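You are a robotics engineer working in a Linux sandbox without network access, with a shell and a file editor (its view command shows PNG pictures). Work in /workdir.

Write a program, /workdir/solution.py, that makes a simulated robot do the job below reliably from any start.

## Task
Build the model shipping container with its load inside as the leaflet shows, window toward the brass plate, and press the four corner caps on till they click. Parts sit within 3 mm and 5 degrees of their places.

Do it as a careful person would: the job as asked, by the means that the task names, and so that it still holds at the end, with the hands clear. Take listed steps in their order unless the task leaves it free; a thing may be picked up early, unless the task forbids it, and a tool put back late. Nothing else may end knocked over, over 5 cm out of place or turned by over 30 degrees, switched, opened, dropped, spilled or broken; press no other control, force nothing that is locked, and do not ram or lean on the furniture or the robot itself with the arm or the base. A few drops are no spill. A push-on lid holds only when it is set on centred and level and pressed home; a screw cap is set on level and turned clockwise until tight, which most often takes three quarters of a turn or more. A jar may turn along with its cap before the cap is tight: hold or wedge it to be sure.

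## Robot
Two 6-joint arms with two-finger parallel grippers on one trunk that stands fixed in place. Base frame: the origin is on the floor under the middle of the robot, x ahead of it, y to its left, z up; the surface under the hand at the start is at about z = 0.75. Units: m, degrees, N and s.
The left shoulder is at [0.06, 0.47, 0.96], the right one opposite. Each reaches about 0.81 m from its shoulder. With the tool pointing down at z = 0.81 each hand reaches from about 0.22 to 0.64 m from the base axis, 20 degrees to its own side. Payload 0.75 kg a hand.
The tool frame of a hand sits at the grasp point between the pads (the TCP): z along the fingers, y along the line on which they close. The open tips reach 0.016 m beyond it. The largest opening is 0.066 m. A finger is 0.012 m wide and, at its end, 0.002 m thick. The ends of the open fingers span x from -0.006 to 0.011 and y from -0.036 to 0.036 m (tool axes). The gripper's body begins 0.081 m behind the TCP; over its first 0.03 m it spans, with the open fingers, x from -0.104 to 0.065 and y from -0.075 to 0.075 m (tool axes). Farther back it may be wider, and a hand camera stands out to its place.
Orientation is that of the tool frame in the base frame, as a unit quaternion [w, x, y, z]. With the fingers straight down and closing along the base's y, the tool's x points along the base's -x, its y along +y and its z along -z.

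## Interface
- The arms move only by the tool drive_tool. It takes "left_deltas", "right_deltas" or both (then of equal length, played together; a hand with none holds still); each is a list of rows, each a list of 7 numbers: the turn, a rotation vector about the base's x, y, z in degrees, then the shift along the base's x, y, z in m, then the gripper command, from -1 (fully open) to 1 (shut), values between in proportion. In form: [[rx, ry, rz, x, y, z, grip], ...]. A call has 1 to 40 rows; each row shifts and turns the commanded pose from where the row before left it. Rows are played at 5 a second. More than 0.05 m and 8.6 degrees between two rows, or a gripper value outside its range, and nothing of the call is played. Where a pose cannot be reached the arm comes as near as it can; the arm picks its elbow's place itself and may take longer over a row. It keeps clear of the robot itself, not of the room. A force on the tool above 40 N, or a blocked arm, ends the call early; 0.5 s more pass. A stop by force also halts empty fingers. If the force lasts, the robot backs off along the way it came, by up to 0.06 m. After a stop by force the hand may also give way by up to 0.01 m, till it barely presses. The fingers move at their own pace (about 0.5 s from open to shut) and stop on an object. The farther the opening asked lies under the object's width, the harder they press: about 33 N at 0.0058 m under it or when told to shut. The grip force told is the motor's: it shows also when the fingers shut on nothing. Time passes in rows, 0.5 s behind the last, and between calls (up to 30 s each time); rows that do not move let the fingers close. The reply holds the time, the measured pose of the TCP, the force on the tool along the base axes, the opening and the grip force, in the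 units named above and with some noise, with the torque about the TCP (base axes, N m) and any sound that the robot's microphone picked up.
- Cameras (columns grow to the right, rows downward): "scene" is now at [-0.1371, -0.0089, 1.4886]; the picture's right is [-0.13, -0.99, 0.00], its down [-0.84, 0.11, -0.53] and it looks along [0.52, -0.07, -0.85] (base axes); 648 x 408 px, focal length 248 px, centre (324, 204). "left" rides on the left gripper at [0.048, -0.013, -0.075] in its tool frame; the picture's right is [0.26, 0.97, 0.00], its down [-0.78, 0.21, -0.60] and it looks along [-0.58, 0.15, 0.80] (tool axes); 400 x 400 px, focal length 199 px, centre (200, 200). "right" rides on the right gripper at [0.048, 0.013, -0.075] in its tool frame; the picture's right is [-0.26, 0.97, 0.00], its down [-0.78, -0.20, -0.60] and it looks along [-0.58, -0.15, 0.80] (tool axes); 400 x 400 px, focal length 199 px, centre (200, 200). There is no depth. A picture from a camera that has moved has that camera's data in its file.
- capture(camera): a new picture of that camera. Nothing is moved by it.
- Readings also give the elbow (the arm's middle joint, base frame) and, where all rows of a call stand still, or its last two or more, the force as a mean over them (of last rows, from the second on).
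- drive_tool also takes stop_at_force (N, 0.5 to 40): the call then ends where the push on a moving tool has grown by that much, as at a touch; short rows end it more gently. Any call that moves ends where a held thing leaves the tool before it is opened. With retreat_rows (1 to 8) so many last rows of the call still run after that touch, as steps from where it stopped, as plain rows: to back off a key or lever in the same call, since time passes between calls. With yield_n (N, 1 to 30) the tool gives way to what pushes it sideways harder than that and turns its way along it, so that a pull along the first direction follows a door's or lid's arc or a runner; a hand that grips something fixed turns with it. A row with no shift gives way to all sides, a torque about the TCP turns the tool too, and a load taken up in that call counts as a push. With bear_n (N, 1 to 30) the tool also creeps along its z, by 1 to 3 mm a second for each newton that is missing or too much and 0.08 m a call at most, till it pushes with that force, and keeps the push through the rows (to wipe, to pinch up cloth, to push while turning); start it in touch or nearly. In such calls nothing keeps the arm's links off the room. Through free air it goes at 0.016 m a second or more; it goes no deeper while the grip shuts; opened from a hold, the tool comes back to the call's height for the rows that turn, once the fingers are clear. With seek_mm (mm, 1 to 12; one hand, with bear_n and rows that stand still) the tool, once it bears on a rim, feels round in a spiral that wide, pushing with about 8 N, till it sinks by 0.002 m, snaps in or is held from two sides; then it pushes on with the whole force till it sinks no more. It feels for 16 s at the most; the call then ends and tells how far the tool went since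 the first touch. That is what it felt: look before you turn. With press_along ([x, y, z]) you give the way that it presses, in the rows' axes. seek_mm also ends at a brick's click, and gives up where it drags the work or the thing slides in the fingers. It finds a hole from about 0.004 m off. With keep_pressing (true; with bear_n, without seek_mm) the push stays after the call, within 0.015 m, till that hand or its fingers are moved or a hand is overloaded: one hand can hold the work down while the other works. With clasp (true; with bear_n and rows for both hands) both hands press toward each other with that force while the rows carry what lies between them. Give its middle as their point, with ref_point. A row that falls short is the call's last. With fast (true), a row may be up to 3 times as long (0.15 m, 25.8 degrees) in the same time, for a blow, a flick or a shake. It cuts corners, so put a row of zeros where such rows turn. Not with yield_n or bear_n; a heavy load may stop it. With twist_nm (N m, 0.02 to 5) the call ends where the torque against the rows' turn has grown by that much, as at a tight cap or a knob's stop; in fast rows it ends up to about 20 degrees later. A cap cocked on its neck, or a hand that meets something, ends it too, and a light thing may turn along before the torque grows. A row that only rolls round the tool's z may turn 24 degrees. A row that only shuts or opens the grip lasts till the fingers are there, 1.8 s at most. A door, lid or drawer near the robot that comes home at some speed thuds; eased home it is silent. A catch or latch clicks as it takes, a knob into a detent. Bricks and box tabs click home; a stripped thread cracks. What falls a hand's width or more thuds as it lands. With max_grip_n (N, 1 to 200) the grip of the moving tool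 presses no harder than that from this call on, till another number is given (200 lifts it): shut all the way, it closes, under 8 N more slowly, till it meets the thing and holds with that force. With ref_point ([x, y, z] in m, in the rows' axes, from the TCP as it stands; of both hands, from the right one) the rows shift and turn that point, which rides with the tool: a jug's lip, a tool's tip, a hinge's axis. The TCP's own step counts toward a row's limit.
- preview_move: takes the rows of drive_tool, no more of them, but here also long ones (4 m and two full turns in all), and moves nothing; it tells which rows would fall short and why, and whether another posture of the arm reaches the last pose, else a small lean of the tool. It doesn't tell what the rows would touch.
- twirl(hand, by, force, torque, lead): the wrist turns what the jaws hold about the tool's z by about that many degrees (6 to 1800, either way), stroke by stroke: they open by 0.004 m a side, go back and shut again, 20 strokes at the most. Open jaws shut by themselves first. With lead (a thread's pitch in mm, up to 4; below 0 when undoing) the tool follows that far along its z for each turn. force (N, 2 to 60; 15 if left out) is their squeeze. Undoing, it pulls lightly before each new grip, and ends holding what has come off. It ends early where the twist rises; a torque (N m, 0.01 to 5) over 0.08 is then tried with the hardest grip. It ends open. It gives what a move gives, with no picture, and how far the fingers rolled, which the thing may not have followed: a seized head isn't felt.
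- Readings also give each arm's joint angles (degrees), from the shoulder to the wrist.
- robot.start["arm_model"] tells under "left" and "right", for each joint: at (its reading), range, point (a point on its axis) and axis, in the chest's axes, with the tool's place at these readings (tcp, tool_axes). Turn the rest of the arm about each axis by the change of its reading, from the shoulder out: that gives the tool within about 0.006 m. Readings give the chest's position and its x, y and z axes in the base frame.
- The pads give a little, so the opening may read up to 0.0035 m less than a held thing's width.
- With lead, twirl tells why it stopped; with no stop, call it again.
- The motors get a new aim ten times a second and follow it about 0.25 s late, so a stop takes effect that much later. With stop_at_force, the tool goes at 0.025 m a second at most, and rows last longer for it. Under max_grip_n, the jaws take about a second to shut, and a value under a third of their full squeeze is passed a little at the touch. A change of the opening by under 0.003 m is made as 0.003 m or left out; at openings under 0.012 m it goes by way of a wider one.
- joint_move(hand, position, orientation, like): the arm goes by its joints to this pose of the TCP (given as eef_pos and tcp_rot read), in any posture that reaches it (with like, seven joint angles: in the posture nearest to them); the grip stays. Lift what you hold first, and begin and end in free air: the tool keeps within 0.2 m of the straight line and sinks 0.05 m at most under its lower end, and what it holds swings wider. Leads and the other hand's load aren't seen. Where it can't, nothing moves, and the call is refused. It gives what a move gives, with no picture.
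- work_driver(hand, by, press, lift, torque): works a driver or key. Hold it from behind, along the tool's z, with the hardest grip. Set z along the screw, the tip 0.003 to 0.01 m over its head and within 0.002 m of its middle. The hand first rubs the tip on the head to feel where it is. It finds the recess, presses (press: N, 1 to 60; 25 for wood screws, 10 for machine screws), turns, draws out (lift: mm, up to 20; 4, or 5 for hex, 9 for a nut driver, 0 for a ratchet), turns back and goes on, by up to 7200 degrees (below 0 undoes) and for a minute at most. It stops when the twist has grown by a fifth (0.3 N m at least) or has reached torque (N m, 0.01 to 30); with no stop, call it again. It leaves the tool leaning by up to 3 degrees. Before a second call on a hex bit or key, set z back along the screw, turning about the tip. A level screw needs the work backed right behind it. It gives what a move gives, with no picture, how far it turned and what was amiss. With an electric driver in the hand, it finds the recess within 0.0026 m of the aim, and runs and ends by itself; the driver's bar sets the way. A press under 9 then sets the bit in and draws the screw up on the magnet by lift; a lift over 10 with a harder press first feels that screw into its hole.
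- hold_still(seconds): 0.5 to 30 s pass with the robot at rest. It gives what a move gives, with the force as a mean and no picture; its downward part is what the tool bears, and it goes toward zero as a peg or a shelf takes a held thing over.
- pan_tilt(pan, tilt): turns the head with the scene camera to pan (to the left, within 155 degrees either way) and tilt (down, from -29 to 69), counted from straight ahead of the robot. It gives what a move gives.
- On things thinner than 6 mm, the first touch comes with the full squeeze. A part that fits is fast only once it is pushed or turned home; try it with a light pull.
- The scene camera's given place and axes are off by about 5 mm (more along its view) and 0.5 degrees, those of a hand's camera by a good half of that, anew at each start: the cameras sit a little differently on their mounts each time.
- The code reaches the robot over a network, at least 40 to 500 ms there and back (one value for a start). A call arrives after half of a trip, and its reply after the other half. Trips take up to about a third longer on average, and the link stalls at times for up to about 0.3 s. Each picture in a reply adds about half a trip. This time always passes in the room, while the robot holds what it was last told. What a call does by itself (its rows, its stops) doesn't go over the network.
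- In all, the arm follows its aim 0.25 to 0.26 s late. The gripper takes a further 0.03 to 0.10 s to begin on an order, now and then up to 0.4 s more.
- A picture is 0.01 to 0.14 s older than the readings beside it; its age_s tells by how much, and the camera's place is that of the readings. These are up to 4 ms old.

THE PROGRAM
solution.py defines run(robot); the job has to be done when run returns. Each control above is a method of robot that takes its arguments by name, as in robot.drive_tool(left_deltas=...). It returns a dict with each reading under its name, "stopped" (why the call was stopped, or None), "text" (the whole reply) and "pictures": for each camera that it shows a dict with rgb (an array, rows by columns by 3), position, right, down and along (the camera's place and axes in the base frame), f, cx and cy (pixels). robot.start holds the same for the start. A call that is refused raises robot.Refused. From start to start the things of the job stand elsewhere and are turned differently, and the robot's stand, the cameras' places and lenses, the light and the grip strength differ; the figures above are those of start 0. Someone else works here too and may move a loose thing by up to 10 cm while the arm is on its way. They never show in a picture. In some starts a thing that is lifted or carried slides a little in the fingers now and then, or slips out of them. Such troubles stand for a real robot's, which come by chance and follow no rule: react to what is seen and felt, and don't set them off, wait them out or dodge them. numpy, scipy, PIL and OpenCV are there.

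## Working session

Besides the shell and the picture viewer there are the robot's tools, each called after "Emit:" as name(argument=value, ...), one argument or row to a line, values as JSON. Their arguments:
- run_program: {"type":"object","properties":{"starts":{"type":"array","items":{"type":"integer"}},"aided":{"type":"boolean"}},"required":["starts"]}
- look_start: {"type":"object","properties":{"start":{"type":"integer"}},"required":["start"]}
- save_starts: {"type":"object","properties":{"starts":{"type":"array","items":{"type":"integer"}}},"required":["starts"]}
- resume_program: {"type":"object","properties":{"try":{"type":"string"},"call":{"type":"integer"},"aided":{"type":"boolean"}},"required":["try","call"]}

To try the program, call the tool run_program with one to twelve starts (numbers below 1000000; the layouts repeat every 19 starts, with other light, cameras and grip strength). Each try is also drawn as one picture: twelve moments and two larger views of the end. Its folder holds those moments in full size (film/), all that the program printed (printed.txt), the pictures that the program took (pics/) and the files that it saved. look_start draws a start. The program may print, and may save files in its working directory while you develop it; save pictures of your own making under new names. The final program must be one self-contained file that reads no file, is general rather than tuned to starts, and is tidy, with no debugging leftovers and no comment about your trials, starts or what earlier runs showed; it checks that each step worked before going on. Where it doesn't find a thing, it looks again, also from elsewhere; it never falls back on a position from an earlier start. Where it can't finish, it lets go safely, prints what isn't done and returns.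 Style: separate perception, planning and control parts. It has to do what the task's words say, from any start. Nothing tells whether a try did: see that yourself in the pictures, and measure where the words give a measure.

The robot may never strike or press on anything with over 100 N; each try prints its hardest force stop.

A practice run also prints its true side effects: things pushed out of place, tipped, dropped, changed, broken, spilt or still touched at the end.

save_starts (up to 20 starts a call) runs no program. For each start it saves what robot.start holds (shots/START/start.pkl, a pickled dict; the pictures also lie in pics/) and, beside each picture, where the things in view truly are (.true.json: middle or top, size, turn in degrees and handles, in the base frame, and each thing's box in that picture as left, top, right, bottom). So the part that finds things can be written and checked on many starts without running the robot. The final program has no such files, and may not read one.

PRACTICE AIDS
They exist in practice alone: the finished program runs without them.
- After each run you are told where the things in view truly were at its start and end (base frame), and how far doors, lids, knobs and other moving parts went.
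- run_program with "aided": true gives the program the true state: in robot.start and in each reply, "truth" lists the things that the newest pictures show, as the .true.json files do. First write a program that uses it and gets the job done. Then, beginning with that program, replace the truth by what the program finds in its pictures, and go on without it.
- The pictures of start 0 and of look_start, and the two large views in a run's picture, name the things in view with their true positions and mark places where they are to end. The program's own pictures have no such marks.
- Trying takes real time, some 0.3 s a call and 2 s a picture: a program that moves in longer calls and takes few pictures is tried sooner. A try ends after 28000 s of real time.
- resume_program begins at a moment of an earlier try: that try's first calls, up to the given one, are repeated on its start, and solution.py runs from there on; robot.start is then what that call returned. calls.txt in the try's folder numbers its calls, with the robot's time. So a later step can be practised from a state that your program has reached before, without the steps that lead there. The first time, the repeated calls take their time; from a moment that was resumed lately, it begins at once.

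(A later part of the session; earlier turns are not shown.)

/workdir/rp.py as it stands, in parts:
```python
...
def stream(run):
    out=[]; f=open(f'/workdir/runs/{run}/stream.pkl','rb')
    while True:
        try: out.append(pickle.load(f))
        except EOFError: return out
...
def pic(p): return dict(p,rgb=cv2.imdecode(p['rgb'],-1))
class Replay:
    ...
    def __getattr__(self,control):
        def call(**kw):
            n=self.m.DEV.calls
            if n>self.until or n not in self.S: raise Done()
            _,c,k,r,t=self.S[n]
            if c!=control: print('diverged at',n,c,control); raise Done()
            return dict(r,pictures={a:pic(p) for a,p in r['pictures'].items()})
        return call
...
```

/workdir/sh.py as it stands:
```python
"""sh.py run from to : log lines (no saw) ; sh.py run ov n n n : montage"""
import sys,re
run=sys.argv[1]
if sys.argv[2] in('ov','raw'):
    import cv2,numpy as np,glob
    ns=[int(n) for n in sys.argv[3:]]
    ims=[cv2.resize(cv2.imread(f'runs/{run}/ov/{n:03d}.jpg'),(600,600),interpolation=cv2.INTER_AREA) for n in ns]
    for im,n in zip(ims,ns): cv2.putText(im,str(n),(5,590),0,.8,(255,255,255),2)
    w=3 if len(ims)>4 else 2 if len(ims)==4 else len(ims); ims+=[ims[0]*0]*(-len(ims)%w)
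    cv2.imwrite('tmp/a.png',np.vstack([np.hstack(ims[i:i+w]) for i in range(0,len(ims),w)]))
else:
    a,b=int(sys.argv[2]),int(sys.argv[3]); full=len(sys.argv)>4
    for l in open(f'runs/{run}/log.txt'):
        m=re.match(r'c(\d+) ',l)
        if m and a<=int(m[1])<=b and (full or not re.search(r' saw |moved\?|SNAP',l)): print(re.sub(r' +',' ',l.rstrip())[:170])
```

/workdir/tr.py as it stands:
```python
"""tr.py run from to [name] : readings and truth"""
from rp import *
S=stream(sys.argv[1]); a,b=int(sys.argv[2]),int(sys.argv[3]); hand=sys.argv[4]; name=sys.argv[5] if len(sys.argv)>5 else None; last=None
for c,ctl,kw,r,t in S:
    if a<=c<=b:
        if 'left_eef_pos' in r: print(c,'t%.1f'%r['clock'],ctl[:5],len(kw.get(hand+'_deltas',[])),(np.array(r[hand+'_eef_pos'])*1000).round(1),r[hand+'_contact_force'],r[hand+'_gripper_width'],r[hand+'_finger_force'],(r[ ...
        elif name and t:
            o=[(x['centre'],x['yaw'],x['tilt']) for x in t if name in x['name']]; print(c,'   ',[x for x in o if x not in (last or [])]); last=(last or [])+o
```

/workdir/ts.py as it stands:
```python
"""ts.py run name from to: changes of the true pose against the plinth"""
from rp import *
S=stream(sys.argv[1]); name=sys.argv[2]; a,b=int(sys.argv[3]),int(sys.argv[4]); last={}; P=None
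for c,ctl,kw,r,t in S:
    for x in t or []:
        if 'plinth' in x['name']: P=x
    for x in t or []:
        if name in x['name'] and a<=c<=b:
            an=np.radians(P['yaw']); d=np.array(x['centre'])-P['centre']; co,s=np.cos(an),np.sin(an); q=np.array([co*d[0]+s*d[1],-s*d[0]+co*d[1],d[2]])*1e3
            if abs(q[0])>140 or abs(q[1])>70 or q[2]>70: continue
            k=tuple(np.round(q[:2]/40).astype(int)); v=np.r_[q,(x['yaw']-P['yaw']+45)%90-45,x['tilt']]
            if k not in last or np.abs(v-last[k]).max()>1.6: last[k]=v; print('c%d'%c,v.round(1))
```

View /workdir/tmp/a.png

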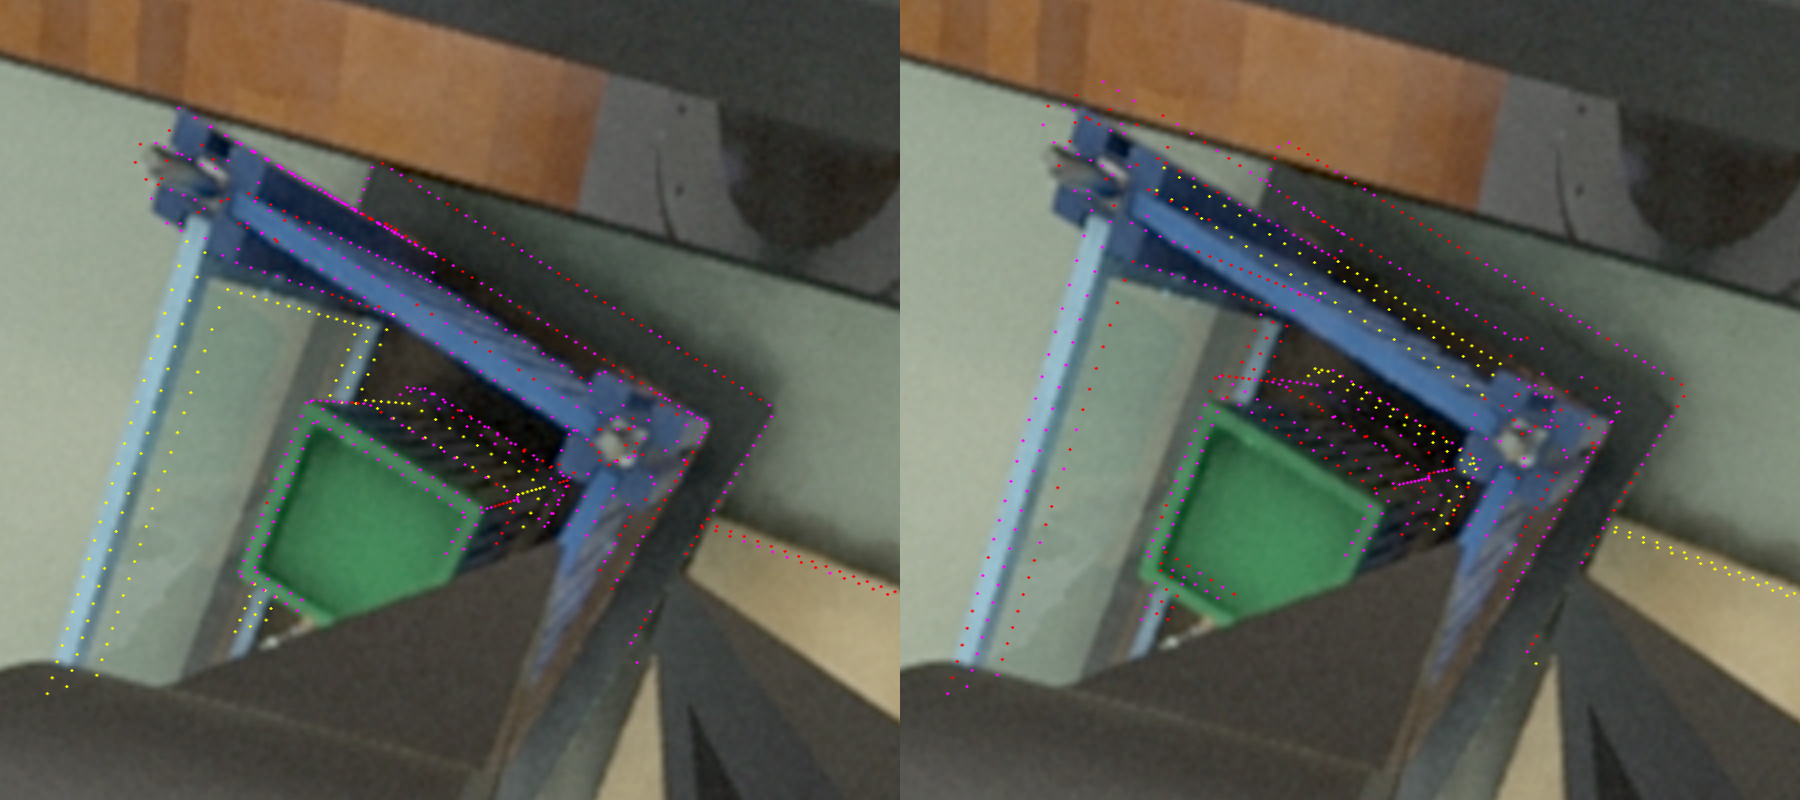

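```bash
cd /workdir && cat > pv.py <<'E'
"""pv.py run call call ... : raw pictures taken at these calls (with overlay if prefixed o) -> tmp/a.png"""
from rp import *
import os
S=stream(sys.argv[1]); num={}; n=0
for s in S[1:]:
    for p in s[3].get('pictures',{}).values(): n+=1; num[s[0]]=(n,p)
ims=[]
for a in sys.argv[2:]:
    c=int(a.lstrip('o')); c=max(k for k in num if k<=c); n,p=num[c]; f=f'runs/{sys.argv[1]}/ov/{n:03d}.jpg'
    im=cv2.imread(f) if a[0]=='o' and os.path.exists(f) else (255*(pic(p)['rgb'][...,::-1]/255.)**.7).astype(np.uint8)
    k=600/max(im.shape); im=cv2.resize(im,None,fx=k,fy=k,interpolation=cv2.INTER_AREA if k<1 else cv2.INTER_CUBIC); im=np.pad(im,((0,600-im.shape[0]),(0,600-im.shape[1]),(0,0)))
    cv2.putText(im,'c%d'%c,(5,590),0,.8,(255,255,255),2); ims.append(im)
w=3 if len(ims)>4 else 2 if len(ims)==4 else len(ims); ims+=[ims[0]*0]*(-len(ims)%w)
cv2.imwrite('tmp/a.png',np.vstack([np.hstack(ims[i:i+w]) for i in range(0,len(ims),w)]))
E
python3 pv.py 020_start51 o616 o617 631 639 640 646
```

```text
(no output)
```

View /workdir/tmp/a.png

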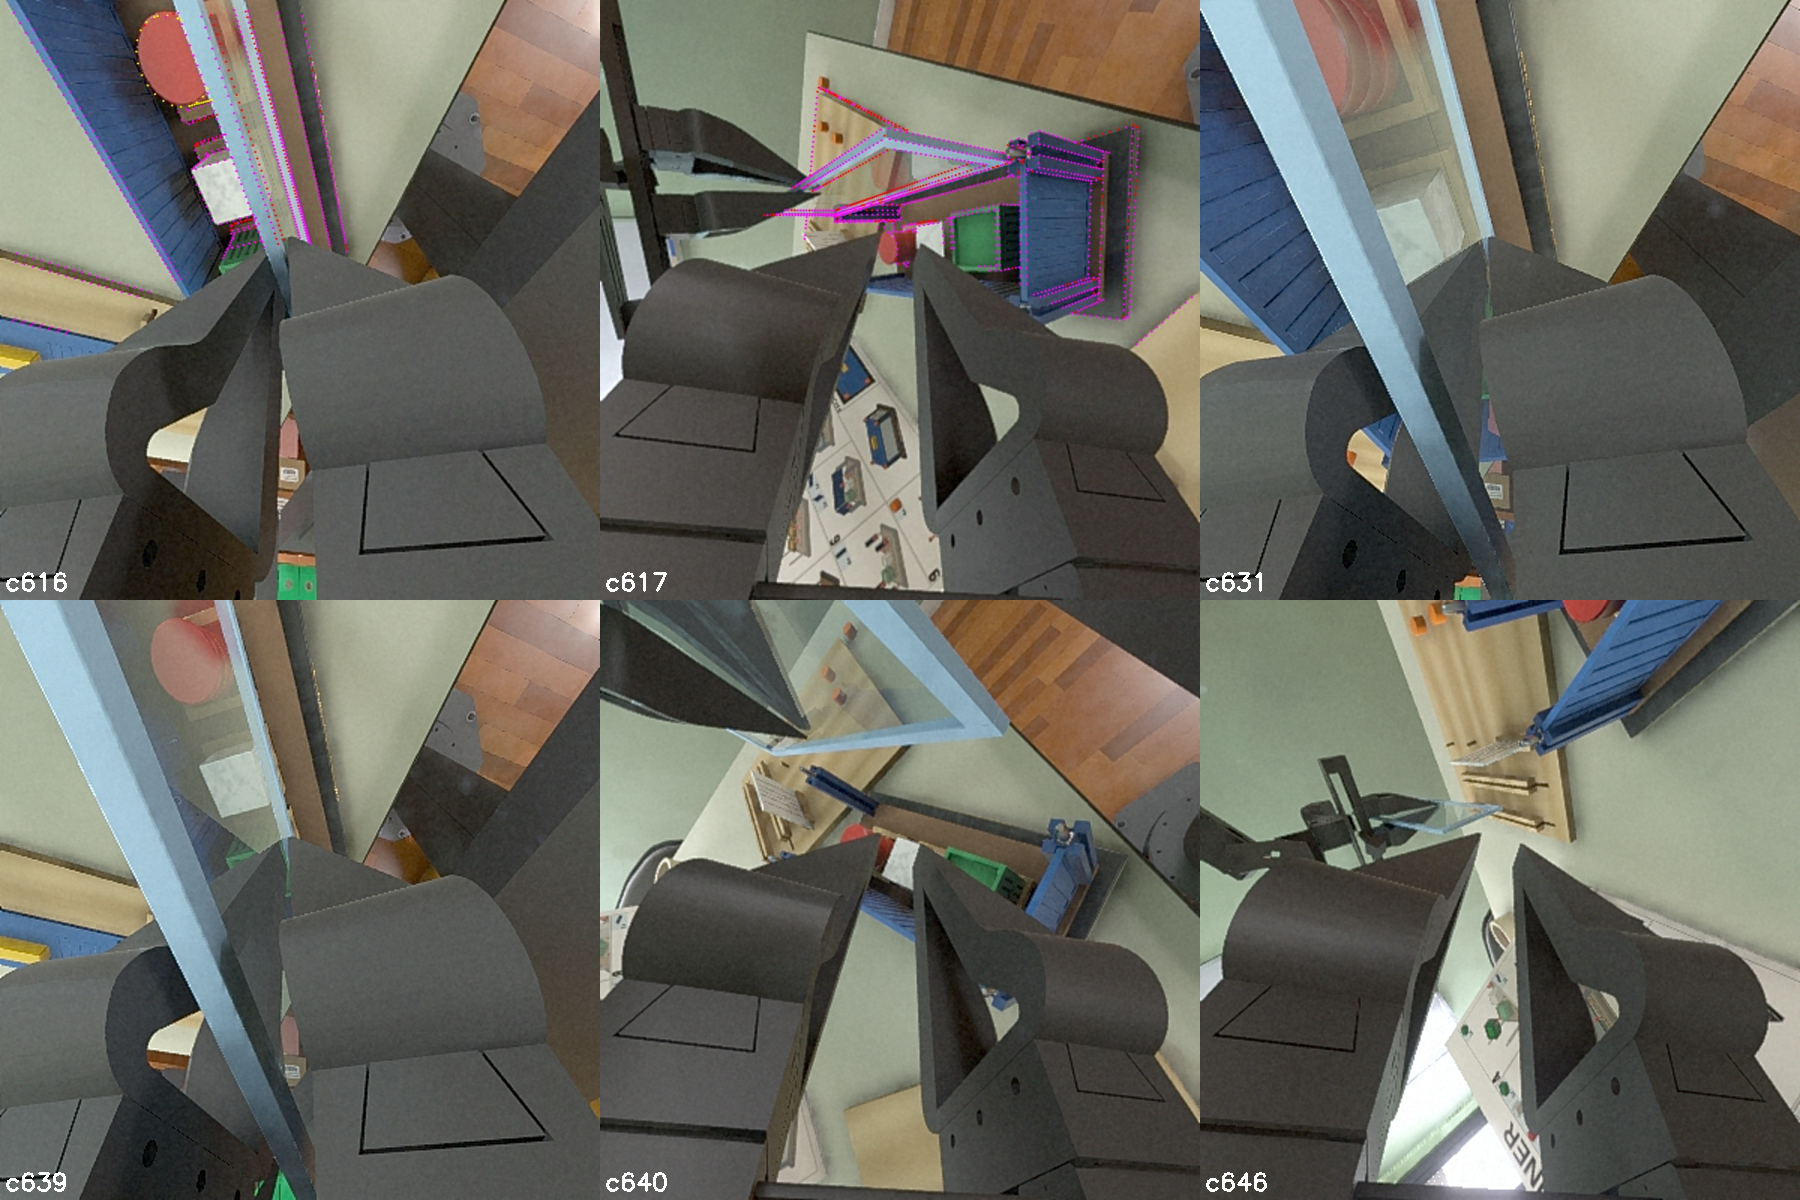

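```bash
cd /workdir && python3 sh.py 020_start47 545 612 | cut -c1-150; python3 ts.py 020_start47 window 540 620 | head; echo; python3 sh.py 020_start33 612 640 | cut -c1-150; python3 ts.py 020_start33 "long" 600 660; python3 tr.py 020_start33 622 638 right long
```

```text
c547 p140 t1342 settled 3 [ 0.074 0.072 -0.066 -0.207 0.453 0.184]
c550 p141 t1347 seat long wall [-0.432 0.019 -0.161 -0. 0.395 0.159] 0.208
c550 p141 t1347 === FILL window [ 0. -0.043 0.023] plinth [ 0.35 -0.12 -1.63]
c550 p141 t1347 plan direct 0.245
c550 p141 t1347 move window right [ 0.56 -0.447 0.796] 1.379 True
c555 p142 t1358 settled 1 [ 0.134 0.142 -0.147 0.677 -0.761 0.611]
c557 p142 t1362 settled 1 [-0.33 0.122 -0.104 0.317 0.493 -0.193]
c558 p142 t1365 shut 3.600
c563 p144 t1380 reconsider window 2 [1.65 0.74] [1.64 0.79]
c563 p144 t1380 lined up window 2 [ 0.34 0.5 -0.12 -1.1 2.8 -0.34]
c564 p144 t1383 settled 1 [ 0.134 -0.035 0.08 -0.237 0.027 -0.145]
c566 p146 t1383 reconsider window 2 [1.69 0.76] [1.63 0.81]
c567 p146 t1386 dip window [ 0.06 0.1 0.07 0.86 0.52 -0.99]
c568 p146 t1389 dip window [-0.29 -0.59 -0.24 3.5 1.21 -5.07]
c570 p146 t1397 lower window 0 [ 0.44 0.12 -0.64 4.76 4.84 56.97]
c571 p146 t1400 lower window 4 [ 0.9 1.38 -0.29 -3.39 4.56 37.51]
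c572 p146 t1403 lower window 8 [ 0.88 1.58 -0.36 -7.3 4.04 13.55]
c573 p146 t1406 lower window 12 [ 1.13 1.66 -0.21 -7.82 4.37 12.48]
c574 p147 t1406 track 0.820 [ 0.56 551. ] [ 0.5 550. ]
c575 p147 t1411 PRINT Trying again, as the model has been moved.
c583 p150 t1436 track 0.820 [ 0.45 462. ] [ 0.4 461. ]
c583 p150 t1436 PRINT Trouble: the model has been moved.
c589 p152 t1460 reconsider window 2 [0.703 0.41 ] [1.3 0.64]
c589 p152 t1460 lined up window 2 [ -0.5 0.57 -0.06 -4.39 -0.31 -17.3 ]
c594 p154 t1478 reconsider window 2 [1.22 0.58] [1.28 0.61]
c594 p154 t1478 lined up window 2 [ 0.25 6.08 1.42 -2.46 0.57 -7.43]
c599 p156 t1496 reconsider window 2 [1.36 0.65] [1.3 0.67]
c599 p156 t1496 lined up window 2 [ 0.17 0.31 0.08 -2.45 0.78 -1.72]
c605 p156 t1508 settled 5 [-0.155 0.044 -0.466 -0.433 0.028 0.377]
c607 p158 t1508 reconsider window 2 [1.26 0.6 ] [1.3 0.66]
c608 p158 t1511 PRINT Trying again, as the window has slid in the fingers.
c570 [  2.1 -40.9  67.   -1.   12. ]

c613 p161 t1427 reconsider long wall 2 [1.91 0.98] [1.81 0.94]
c619 p161 t1438 settled 5 [-0.58 0.63 0.45 0.07 2.14 1.07]
c620 p161 t1440 dip long wall [-0.73 0.75 0.42 -0.12 2.22 1.3 ]
c621 p161 t1442 dip long wall [-1.21 1.03 0.51 -0.57 2.58 -4.72]
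c623 p161 t1450 lower long wall 0 [ 0.28 -0.09 0.72 -2.67 3.66 50.02]
c624 p161 t1454 lower long wall 4 [ 1.53 -1.46 1.62 0.26 10.34 38.22]
c625 p161 t1457 lower long wall 8 [ 0.91 -1.15 1.19 1.94 6.2 17.09]
c626 p161 t1459 lower long wall 12 [ 0.85 -1.02 0.98 1.85 6.03 13.61]
c631 p162 t1467 settled 3 [-0.24 0.28 0.65 -1.62 1.41 0.46]
c634 p163 t1471 track 0.905 [ 0.8 944. ] [ 0.75 944. ]
c634 p163 t1471 seat long wall [-0.33 -0.09 -0.07 -0. 0.46 17.67] 17.851
c637 p164 t1482 track 0.901 [ 0.47 1312. ] [ 0.4 1308. ]
c637 p164 t1482 PRINT Trouble: the model has been moved.
c639 p165 t1486 plinth [ 0.22 0.54 -0.01 148.44] [ 0.24 0.37 -0.14 167.75] [ 0.22 0.54 -0.01 148.89] [ 0.17 0.35 -0.15 175.73]
c623 [ 6.2 47.1 56.   1.  20. ]
c624 [10.1 50.2 47.   1.  27. ]
c628 [ 8.2 46.2 47.   1.  26. ]
c635 [10.4 36.2 37.  -4.  43. ]
622 t1447.5 drive 0 [374.3  51.8 938.6] [1.7, 3.2, 0.3] 0.0033 20.9 
623 t1450.5 drive 12 [369.5  51.6 908.7] [-3.5, -4.5, -0.4] 0.0033 21.2 
624 t1453.6 drive 12 [370.   56.7 896.9] [-4.0, -4.4, 11.3] 0.004 20.6 
625 t1456.8 drive 13 [371.9  53.6 875.6] [-2.5, -2.5, 8.8] 0.0033 21.5 
626 t1459.2 drive 9 [372.   53.5 872.1] [-1.0, 3.1, 9.4] 0.0033 21.3 
627     [([0.392, 0.042, 0.858], -179.0, 26)]
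628 t1461.7 drive 7 [370.8  50.1 872.1] [0.6, 1.3, 0.4] 0.0033 20.4 
629 t1463.3 drive 5 [370.2  50.1 873.1] [1.5, 3.0, 0.0] 0.0033 20.7 
630 t1465.0 drive 5 [369.7  50.2 872.6] [-0.2, -0.2, -1.0] 0.0033 21.2 
631 t1466.6 drive 5 [370.2  49.9 872.3] [0.5, 1.1, 0.0] 0.0033 21.1 
632 t1467.8 drive 2 [370.3  49.9 872.4] [0.7, 2.0, -0.3] 0.0143 0.1 
633 t1470.7 drive 11 [370.2  51.  910.6] [-0.9, 1.3, -1.2] 0.0143 0.1 
634     [([0.39, 0.038, 0.858], -179.0, 26)]
635 t1477.2 drive 26 [ 359.8 -499.3 1049.4] [0.5, 0.9, 0.0] 0.0143 0.0 
636 t1481.8 drive 0 [ 359.8 -499.3 1049.4] [-0.3, -0.4, -0.1] 0.0143 0.0 
637     [([0.392, 0.029, 0.848], 175.0, 43)]
638 t1485.5 drive 0 [ 359.8 -499.3 1049.5] [0.9, -0.4, -0.1] 0.0143 0.1 
```

```bash
cd /workdir && ls && wc -l src/*.py && ls runs | tail -15
```

```text
a1.py
a2.py
a3.py
a4.py
a5.py
a6.py
a7.py
b1.py
b2.py
b3.py
b4.py
build.sh
c1.py
c2.py
c3.py
c4.py
c5.py
c6.py
c7.py
c8.py
c9.py
cal.py
d1.py
d2.py
d3.py
d4.py
d5.py
d6.py
d7.py
d8.py
dev_tail.py
e20.py
e21.py
ed.py
explib.py
f1.py
f2.py
f3.py
f4.py
f5.py
f6.py
fin.py
fit0.py
fnd.py
g1.py
g2.py
g3.py
g4.py
lib.py
lint.py
mkworlds.py
off.py
pics
plot.py
pv.py
r1.py
res.sh
rp.py
runs
sh.py
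shots
sim.py
simbatch.sh
simdbg.py
solution.py
src
src_017
src_018
src_020
start0
sv.py
sv2.py
tmp
tools.py
tr.py
ts.py
   125 src/00_head.py
   164 src/10_shape.py
    80 src/20_kit.py
    95 src/30_arm.py
   241 src/40_belief.py
   227 src/50_picture.py
   112 src/55_search.py
   153 src/60_sight.py
   230 src/65_find.py
   172 src/70_space.py
   220 src/75_grasp.py
   207 src/78_slide.py
   220 src/80_move.py
   326 src/85_scout.py
   324 src/90_fit.py
   157 src/95_job.py
  3053 total
020_start44
020_start47
020_start48
020_start51
s0_1
s13_2
s14_1
s15_1
s17_0
s18_1
s3_1
s5_1
s7_1
s8_1
s9_2
```

```bash
cd /workdir && cat src/90_fit.py
```

```text
# ======================================================================================
# Control: taking parts and setting them in
# ======================================================================================

class Fitter:
    """Carries out the moves that the planners chose, and checks each."""

    HOVER = 2.5 * MM
    DIP = 4.5 * MM
    DIPS = 7
    NO_FORCE = np.zeros(3)

    def __init__(self, scout, planner):
        self.scout, self.planner, self.origin = scout, planner, None
        self.link, self.belief, self.arms = scout.link, scout.belief, scout.arms

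    def approach(self, touch, place, height, opening):
        """Brings the open hand that high above a grip."""
        arm, tool = self.arms[touch.hand], touch.tool(place)
        if any(map(self.belief.held, self.arms)):
            raise Trouble("a hand is not free")
        self.scout.clear(self.belief.other(touch.hand))
        arm.open(min(opening, touch.hand.opening + 1 * MM))
        arm.travel(touch.hand.joints_for(shifted(tool, way_up(tool) * height)))
        arm.open(opening)

    def grasp(self, touch, place, kind):
        """Goes down around what stands at that place and shuts the fingers on it."""
        arm, tool = self.arms[touch.hand], touch.tool(place)
        up = way_up(tool)
        arm.open(touch.opening)
        height = (touch.hand.pose - tool)[:3, 3] @ up
        arm.settle(shifted(tool, up * height), np.eye(4), spread(2, 2, 2, 4), 2)
        try:
            arm.straight(shifted(tool, up * 4 * MM), 9 * MM)
            if (touch.hand.pose - tool)[:3, 3] @ up > 9 * MM:
                raise Trouble(f"the fingers do not pass the {kind.name}")
            arm.settle(tool @ pose(PADS), pose(PADS), spread(1.2, 1.2, 1, 1.1), 3)
            arm.shut(kind.squeeze)
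            note("shut", touch.hand.opening / MM)
            if not arm.holds(touch.grip.width):
                raise Trouble(f"the fingers missed the {kind.name}")
        except Trouble:
            self.withdraw(touch.hand, touch.opening, height)
            raise

    def withdraw(self, hand, opening, height):
        self.arms[hand].open(opening)
        self.arms[hand].rise(way_up(hand.pose) * height)

    def pull(self, touch, rod, course):
        """Slides the plinth by one of its rods."""
        hand, plinth, foot = touch.hand, self.scout.plinth, pose((rod.real, rod.imag, 0))
        self.approach(touch, course[0], touch.station.lift, touch.opening)
        self.scout.track_plinth(self.scout.snap(hand))
        self.grasp(touch, plinth.pose @ foot, ROD)
        start = hand.pose
        try:
            self.arms[hand].drag([touch.tool(place) @ inverse(touch.tool(course[0])) @ start for place in course])
        finally:
            shift = (hand.pose - start)[:3, 3] * (1, 1, 0)
            nearest = min(course, key=lambda place: norm((place - course[0])[:3, 3] - shift))
            place = pose(course[0][:3, 3] + shift, nearest[:3, :3])
            self.belief.put(plinth, None, place @ inverse(foot), spread(0.03, 0.1, 0.1, 0.3))
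            self.belief.loosen(plinth, spread(0, 7, 3, 0), place)
            self.withdraw(hand, touch.opening, touch.station.lift)

    def take(self, thing, touch, leave):
        """Picks a part up. False if it is not where it was, so that the grip has to be planned anew."""
        hand, before = touch.hand, thing.pose
        self.approach(touch, before, Planner.CLEAR, WIDEST if thing.kind in WALLS else touch.opening)
        if not self.scout.confirm(thing, hand):
            return False
        change = twist_between(touch.tool(before), touch.tool(thing.pose))
        if norm(change[3:]) > 5 * MM or norm(change[:3]) > 7 * DEG:
            return False
        thing.sure, self.origin = False, Station(thing.pose, thing.kind.turns, touch.station.depth)
        self.grasp(touch, thing.pose, thing.kind)
        self.attach(thing, touch, leave)
        self.link.clicked = False
        self.arms[hand].rise(Z * touch.station.lift)
        return True

    def attach(self, thing, touch, leave):
        """The fingers have centred and squared the part. Its frame is turned to that of where it is to go."""
        hand, grip = touch.hand, touch.grip
        held = inverse(hand.pose) @ thing.pose @ touch.turn @ grip.frame
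        held = pose(held[:3, 3] * (1, 0, 1), turn_onto(held[:3, 1], Y) @ held[:3, :3])
        self.belief.put(thing, hand, hand.pose @ held @ inverse(leave.turn @ grip.frame), np.zeros(6))
        self.belief.loosen(thing, 1.5 * CREEP, hand.pose @ pose(PADS))
        thing.width = grip.width

    def holds(self, thing):
        return isinstance(thing.parent, Hand) and self.arms[thing.parent].holds(thing.width)

    def check_hold(self, thing):
        if not self.holds(thing):
            raise Trouble(f"the {thing.kind.name} has slipped out")

    @staticmethod
    def height(thing, station):
        return (thing.pose - station.place)[2, 3]

    def deliver(self, thing, station, opening):
        """Sets a held part down, at a second go if need be. Gives the hands that are there to see it."""
        try:
            return self.set_down(thing, station, opening)
        except Trouble as trouble:
            if not self.holds(thing):
                raise
            print(f"Trying again, as {trouble}.")
            self.arms[thing.parent].park()
            self.scout.locate_plinth(thing.parent)
            return self.set_down(thing, station, opening)

    def set_down(self, thing, station, opening):
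        """Carries a held part to a station, sets it in and lets go."""
        hand, arm = thing.parent, self.arms[thing.parent]
        eyes = self.line_up(thing, station)
        try:
            if station.depth:
                self.engage(thing, station, eyes)
            if station.depth > 20 * MM:
                eyes = [hand]
                with contextlib.suppress(Trouble):
                    self.scout.clear(self.belief.other(hand))
            if thing.kind is CAP and isinstance(station, Seat):
                self.press(thing, station)
            else:
                self.lower(thing, station)
                self.centre(thing, station)
        except Trouble:
            arm.rise(Z * (station.lift - self.height(thing, station)))
            raise
        self.let_go(thing, station, opening)
        return eyes

    def let_go(self, thing, station, opening):
        """Opens the fingers. The part drops the rest of the way, and one that is askew tips level."""
        hand, height, seated = thing.parent, self.height(thing, station), isinstance(station, Seat)
        self.arms[hand].open(opening)
        place, sigmas = shifted(thing.pose, -Z * height), spread(1.2, 1.5, 0.8, 0.8)
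        thing.sure = not seated and np.abs(station.place[2, :3]).max() > 0.999
        if seated:
            place = flat_pose(*thing.middle[:2], place[2, 3], yaw_of(place))
            sigmas = spread(0.3, min(0.4 * MM / thing.shape.high[0] / DEG, 1.5), 0.5, 0.3 + max(height / MM - 2.5, 0))
        elif not thing.sure:
            floor = ground(self.belief, thing.middle[None], thing)[0]
            place = shifted(thing.kind.resting(levelled(place)), np.r_[thing.middle[:2], floor])
        self.belief.put(thing, station.plinth if seated else None, place, sigmas)
        self.withdraw(hand, opening, Planner.CLEAR)

    def line_up(self, thing, station):
        """Carries a held part to above a station and measures it there. Gives the hands that see it."""
        hand = thing.parent
        for _ in range(3):
            self.check_hold(thing)
            turn_about = self.planner.best_turn(thing, station)
            if turn_about is None:
                break
            self.belief.reframe(thing, inverse(turn_about))
            self.scout.clear(self.belief.other(hand))
            self.arms[hand].travel(hand.joints_for(shifted(station.place, Z * station.lift) @ inverse(thing.local)))
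            self.check_hold(thing)
            eyes = self.scout.post_lookout(thing)
            self.scout.watch(thing, eyes)
            error = twist_between(thing.pose, shifted(station.place, Z * station.lift))
            note("lined up", thing.kind.name, len(eyes), error / spread(1, 1, 1, 1))
            if norm(error[:3]) < 5 * DEG and norm(error[3:]) < 10 * MM:
                return eyes
        raise Trouble(f"the {thing.kind.name} sits badly in the fingers")

    def hover(self, thing, mouth):
        """The pose just above the mouth from which a swing of the shoulder brings the part into it."""
        hand = thing.parent
        above = np.clip((thing.pose - mouth)[2, 3], self.HOVER - 0.5 * MM, self.HOVER + 0.5 * MM)
        joints = self.arms[hand].swung(hand.joints_for(mouth @ inverse(thing.local)), thing.local, -above)
        return hand.pose_at(joints) @ thing.local

    @staticmethod
    def tolerances(thing, station):
        half = thing.shape.high[:2]
        return np.r_[np.minimum(0.9 * MM / half[::-1], 1 * DEG), min(0.3 * station.play[1] / half[0], 1 * DEG),
                     0.45 * station.play, 1 * MM]

    def aim_at(self, thing, station, aim, eyes):
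        """Holds a part just above a station's mouth, but for the twist given as the aim."""
        tolerances = self.tolerances(thing, station)
        for look in range(3):
            goal = self.hover(thing, nudge(station.mouth, aim))
            error = twist_between(thing.pose, goal)
            if look and (np.abs(error) < 1.3 * tolerances).all():
                break
            if look and norm(error[:3]) > 6 * DEG:
                raise Trouble(f"the {thing.kind.name} has slid in the fingers")
            self.arms[thing.parent].settle(goal, thing.local, tolerances, 6)
            self.check_hold(thing)
            if look < 2:
                self.scout.watch(thing, eyes)

    def engage(self, thing, station, eyes):
        """Brings a held part into the mouth of a station: aim, dip, and after a miss aim anew."""
        hand, misses = thing.parent, []
        for _ in range(self.DIPS):
            doubt = self.belief.doubt(thing, self.scout.plinth)
            self.aim_at(thing, station, next_aim(thing.kind, station.play, misses, doubt), eyes)
            if self.dips_in(thing, station.mouth):
                return
            misses.append(twist_between(station.mouth, thing.pose))
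            note("miss", thing.kind.name, len(misses))
            self.arms[hand].swing(thing.local, misses[-1][5] - self.HOVER - 1.5 * MM)
            self.belief.loosen(thing, CREEP, hand.pose @ pose(PADS))
        raise Trouble(f"the {thing.kind.name} does not go in")

    def dips_in(self, thing, mouth):
        """Whether a held part sinks into the mouth below it, at a light push or else a firmer one."""
        for depth in self.DIP, 1.5 * self.DIP:
            self.arms[thing.parent].swing(thing.local, (thing.pose - mouth)[2, 3] + depth, self.NO_FORCE)
            note("dip", thing.kind.name, twist_between(mouth, thing.pose) / spread(1, 1, 1, 1))
            if (thing.pose - mouth)[2, 3] < -2.2 * MM:
                return True
        return False

    def lower(self, thing, station):
        """Goes down till the part rests, or in a recess nearly does, with more force where it binds.

        One that sticks when it is well in may yet fall home once it is let go.
        """
        arm, force, floor = self.arms[thing.parent], 0, 0.8 * MM if station.depth else -1.5 * MM
        while force <= 12 and self.height(thing, station) > floor + 1.3 * MM:
            before = self.height(thing, station)
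            goal = before - 35 * MM if before > 40 * MM else floor
            arm.straight(shifted(station.home, Z * goal) @ inverse(thing.local), 6 * MM, -Z * force)
            note("lower", thing.kind.name, force, twist_between(station.home, thing.pose) / spread(1, 1, 1, 1))
            self.check_hold(thing)
            if not station.depth:
                return
            if self.height(thing, station) > goal + (5 * MM if goal > floor else 0):
                force += 4
        if self.height(thing, station) > max(3 * MM, station.depth / 2):
            raise Trouble(f"the {thing.kind.name} is stuck")

    def centre(self, thing, station):
        """Brings a part that is all but down into the middle of its play."""
        if isinstance(station, Seat) and thing.kind not in (POST, ROOF):
            if thing.kind in WALLS:
                self.scout.track_plinth(self.scout.snap(thing.parent))
            middle, goal = pose(thing.shape.middle), shifted(station.home, Z * max(self.height(thing, station), 1 * MM))
            self.arms[thing.parent].settle(goal @ middle, thing.local @ middle, 1.3 * self.tolerances(thing, station), 4,
                                           self.NO_FORCE)

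    def square(self, seat):
        """Pushes a post flat against its rod with one finger, till a look shows that it is not twisted."""
        for _ in range(3):
            touch = self.planner.prod(seat)
            hand, arm, end = touch.hand, self.arms[touch.hand], touch.grip.end
            self.approach(touch, seat.home, Planner.CLEAR, Prod.OPENING)
            self.scout.track_plinth(self.scout.snap(hand))
            tool, inward = touch.tool(seat.home), -(seat.home @ touch.turn)[:3, 1]
            arm.straight(tool, 9 * MM)
            arm.settle(tool @ end, end, spread(2, 1.5, 0.8, 2), 3)
            for depth, force in (1 * MM, 0), (2 * MM, 2.5), (-Prod.GAP, 0):
                arm.straight(shifted(tool, inward * (Prod.GAP + depth)), 3 * MM, inward * force)
                note("prod", force, twist_between(seat.home @ touch.turn @ touch.grip.frame, hand.pose @ end)[3:] / MM)
            self.withdraw(hand, Prod.OPENING, Planner.CLEAR)
            self.belief.put(seat.part, seat.plinth, seat.home, spread(0.2, 3, 0.5, 0.2))
            if self.scout.twist_of(seat.part) < 3.5 * DEG:
                return
        raise Trouble("a post stays twisted")

    def press(self, cap, seat):
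        """Pushes a held cap down its rod, harder and harder, till it clicks."""
        for force in 0, 6, 11, 16, 21, 26:
            goal = max(self.height(cap, seat) - (2 if force else 8) * MM, -2 * MM)
            self.arms[cap.parent].straight(shifted(seat.place, Z * goal) @ inverse(cap.local), 4 * MM, -Z * force)
            note("press", force, twist_between(seat.place, cap.pose) / spread(1, 1, 1, 1), self.link.clicked)
            if self.link.clicked:
                return
            self.check_hold(cap)
            if self.height(cap, seat) < -3 * MM:
                break
        raise Trouble("the cap does not click")

    def verify(self, thing, seat, eyes):
        """Looks whether a part sits in its seat: first by the cameras of those hands, then from elsewhere."""
        traces = [self.scout.track_plinth(self.scout.snap(hand)).get(thing) for hand in eyes]
        if share_fitting(traces)[0] < Sight.CLEAR or not seat.takes(thing):
            if self.scout.study(thing) < Sight.GOOD or not seat.takes(thing):
                raise Trouble(f"the {thing.kind.name} does not sit right")
        self.accept(thing, seat)

    def accept(self, thing, seat):
        """Makes a part one of the model."""
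        if thing.parent is None:
            self.belief.put(thing, seat.plinth, thing.pose, spread(0.5, 0.5, 0.5, 0.5))
        seat.part, thing.sure, thing.missed, self.link.clicked = thing, True, 0, False
        self.belief.pin(thing, pose(np.r_[thing.pose[:2, 3], seat.place[2, 3]], rot(Z * yaw_of(thing.pose))),
                        spread(0.3, 1000, 1000, 0.3), seat.plinth)

    def put_away(self, thing):
        """Puts a held part down on a free spot; a wall goes back into its rack if it can."""
        stations = itertools.chain([self.origin] * (thing.kind in WALLS), self.planner.anywhere(thing))
        within_reach = (station for station in stations if self.planner.best_turn(thing, station) is not None)
        for station in itertools.islice(within_reach, 4):
            with contextlib.suppress(Trouble):
                self.deliver(thing, station, min(thing.width + 8 * MM, WIDEST))
            if not self.holds(thing):
                return

    def free_hands(self):
        """Puts down what the hands still hold. Gives the kind and the last place of each part that they lost."""
        lost = []
        for hand in self.arms:
            thing = self.belief.held(hand)
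            if thing and self.holds(thing):
                self.put_away(thing)
            if thing and thing.parent is hand and not self.holds(thing):
                lost.append((thing.kind, thing.middle))
                self.belief.remove(thing)
                with contextlib.suppress(Trouble):
                    self.withdraw(hand, min(thing.width + 6 * MM, WIDEST), Planner.CLEAR)
        return lost
```

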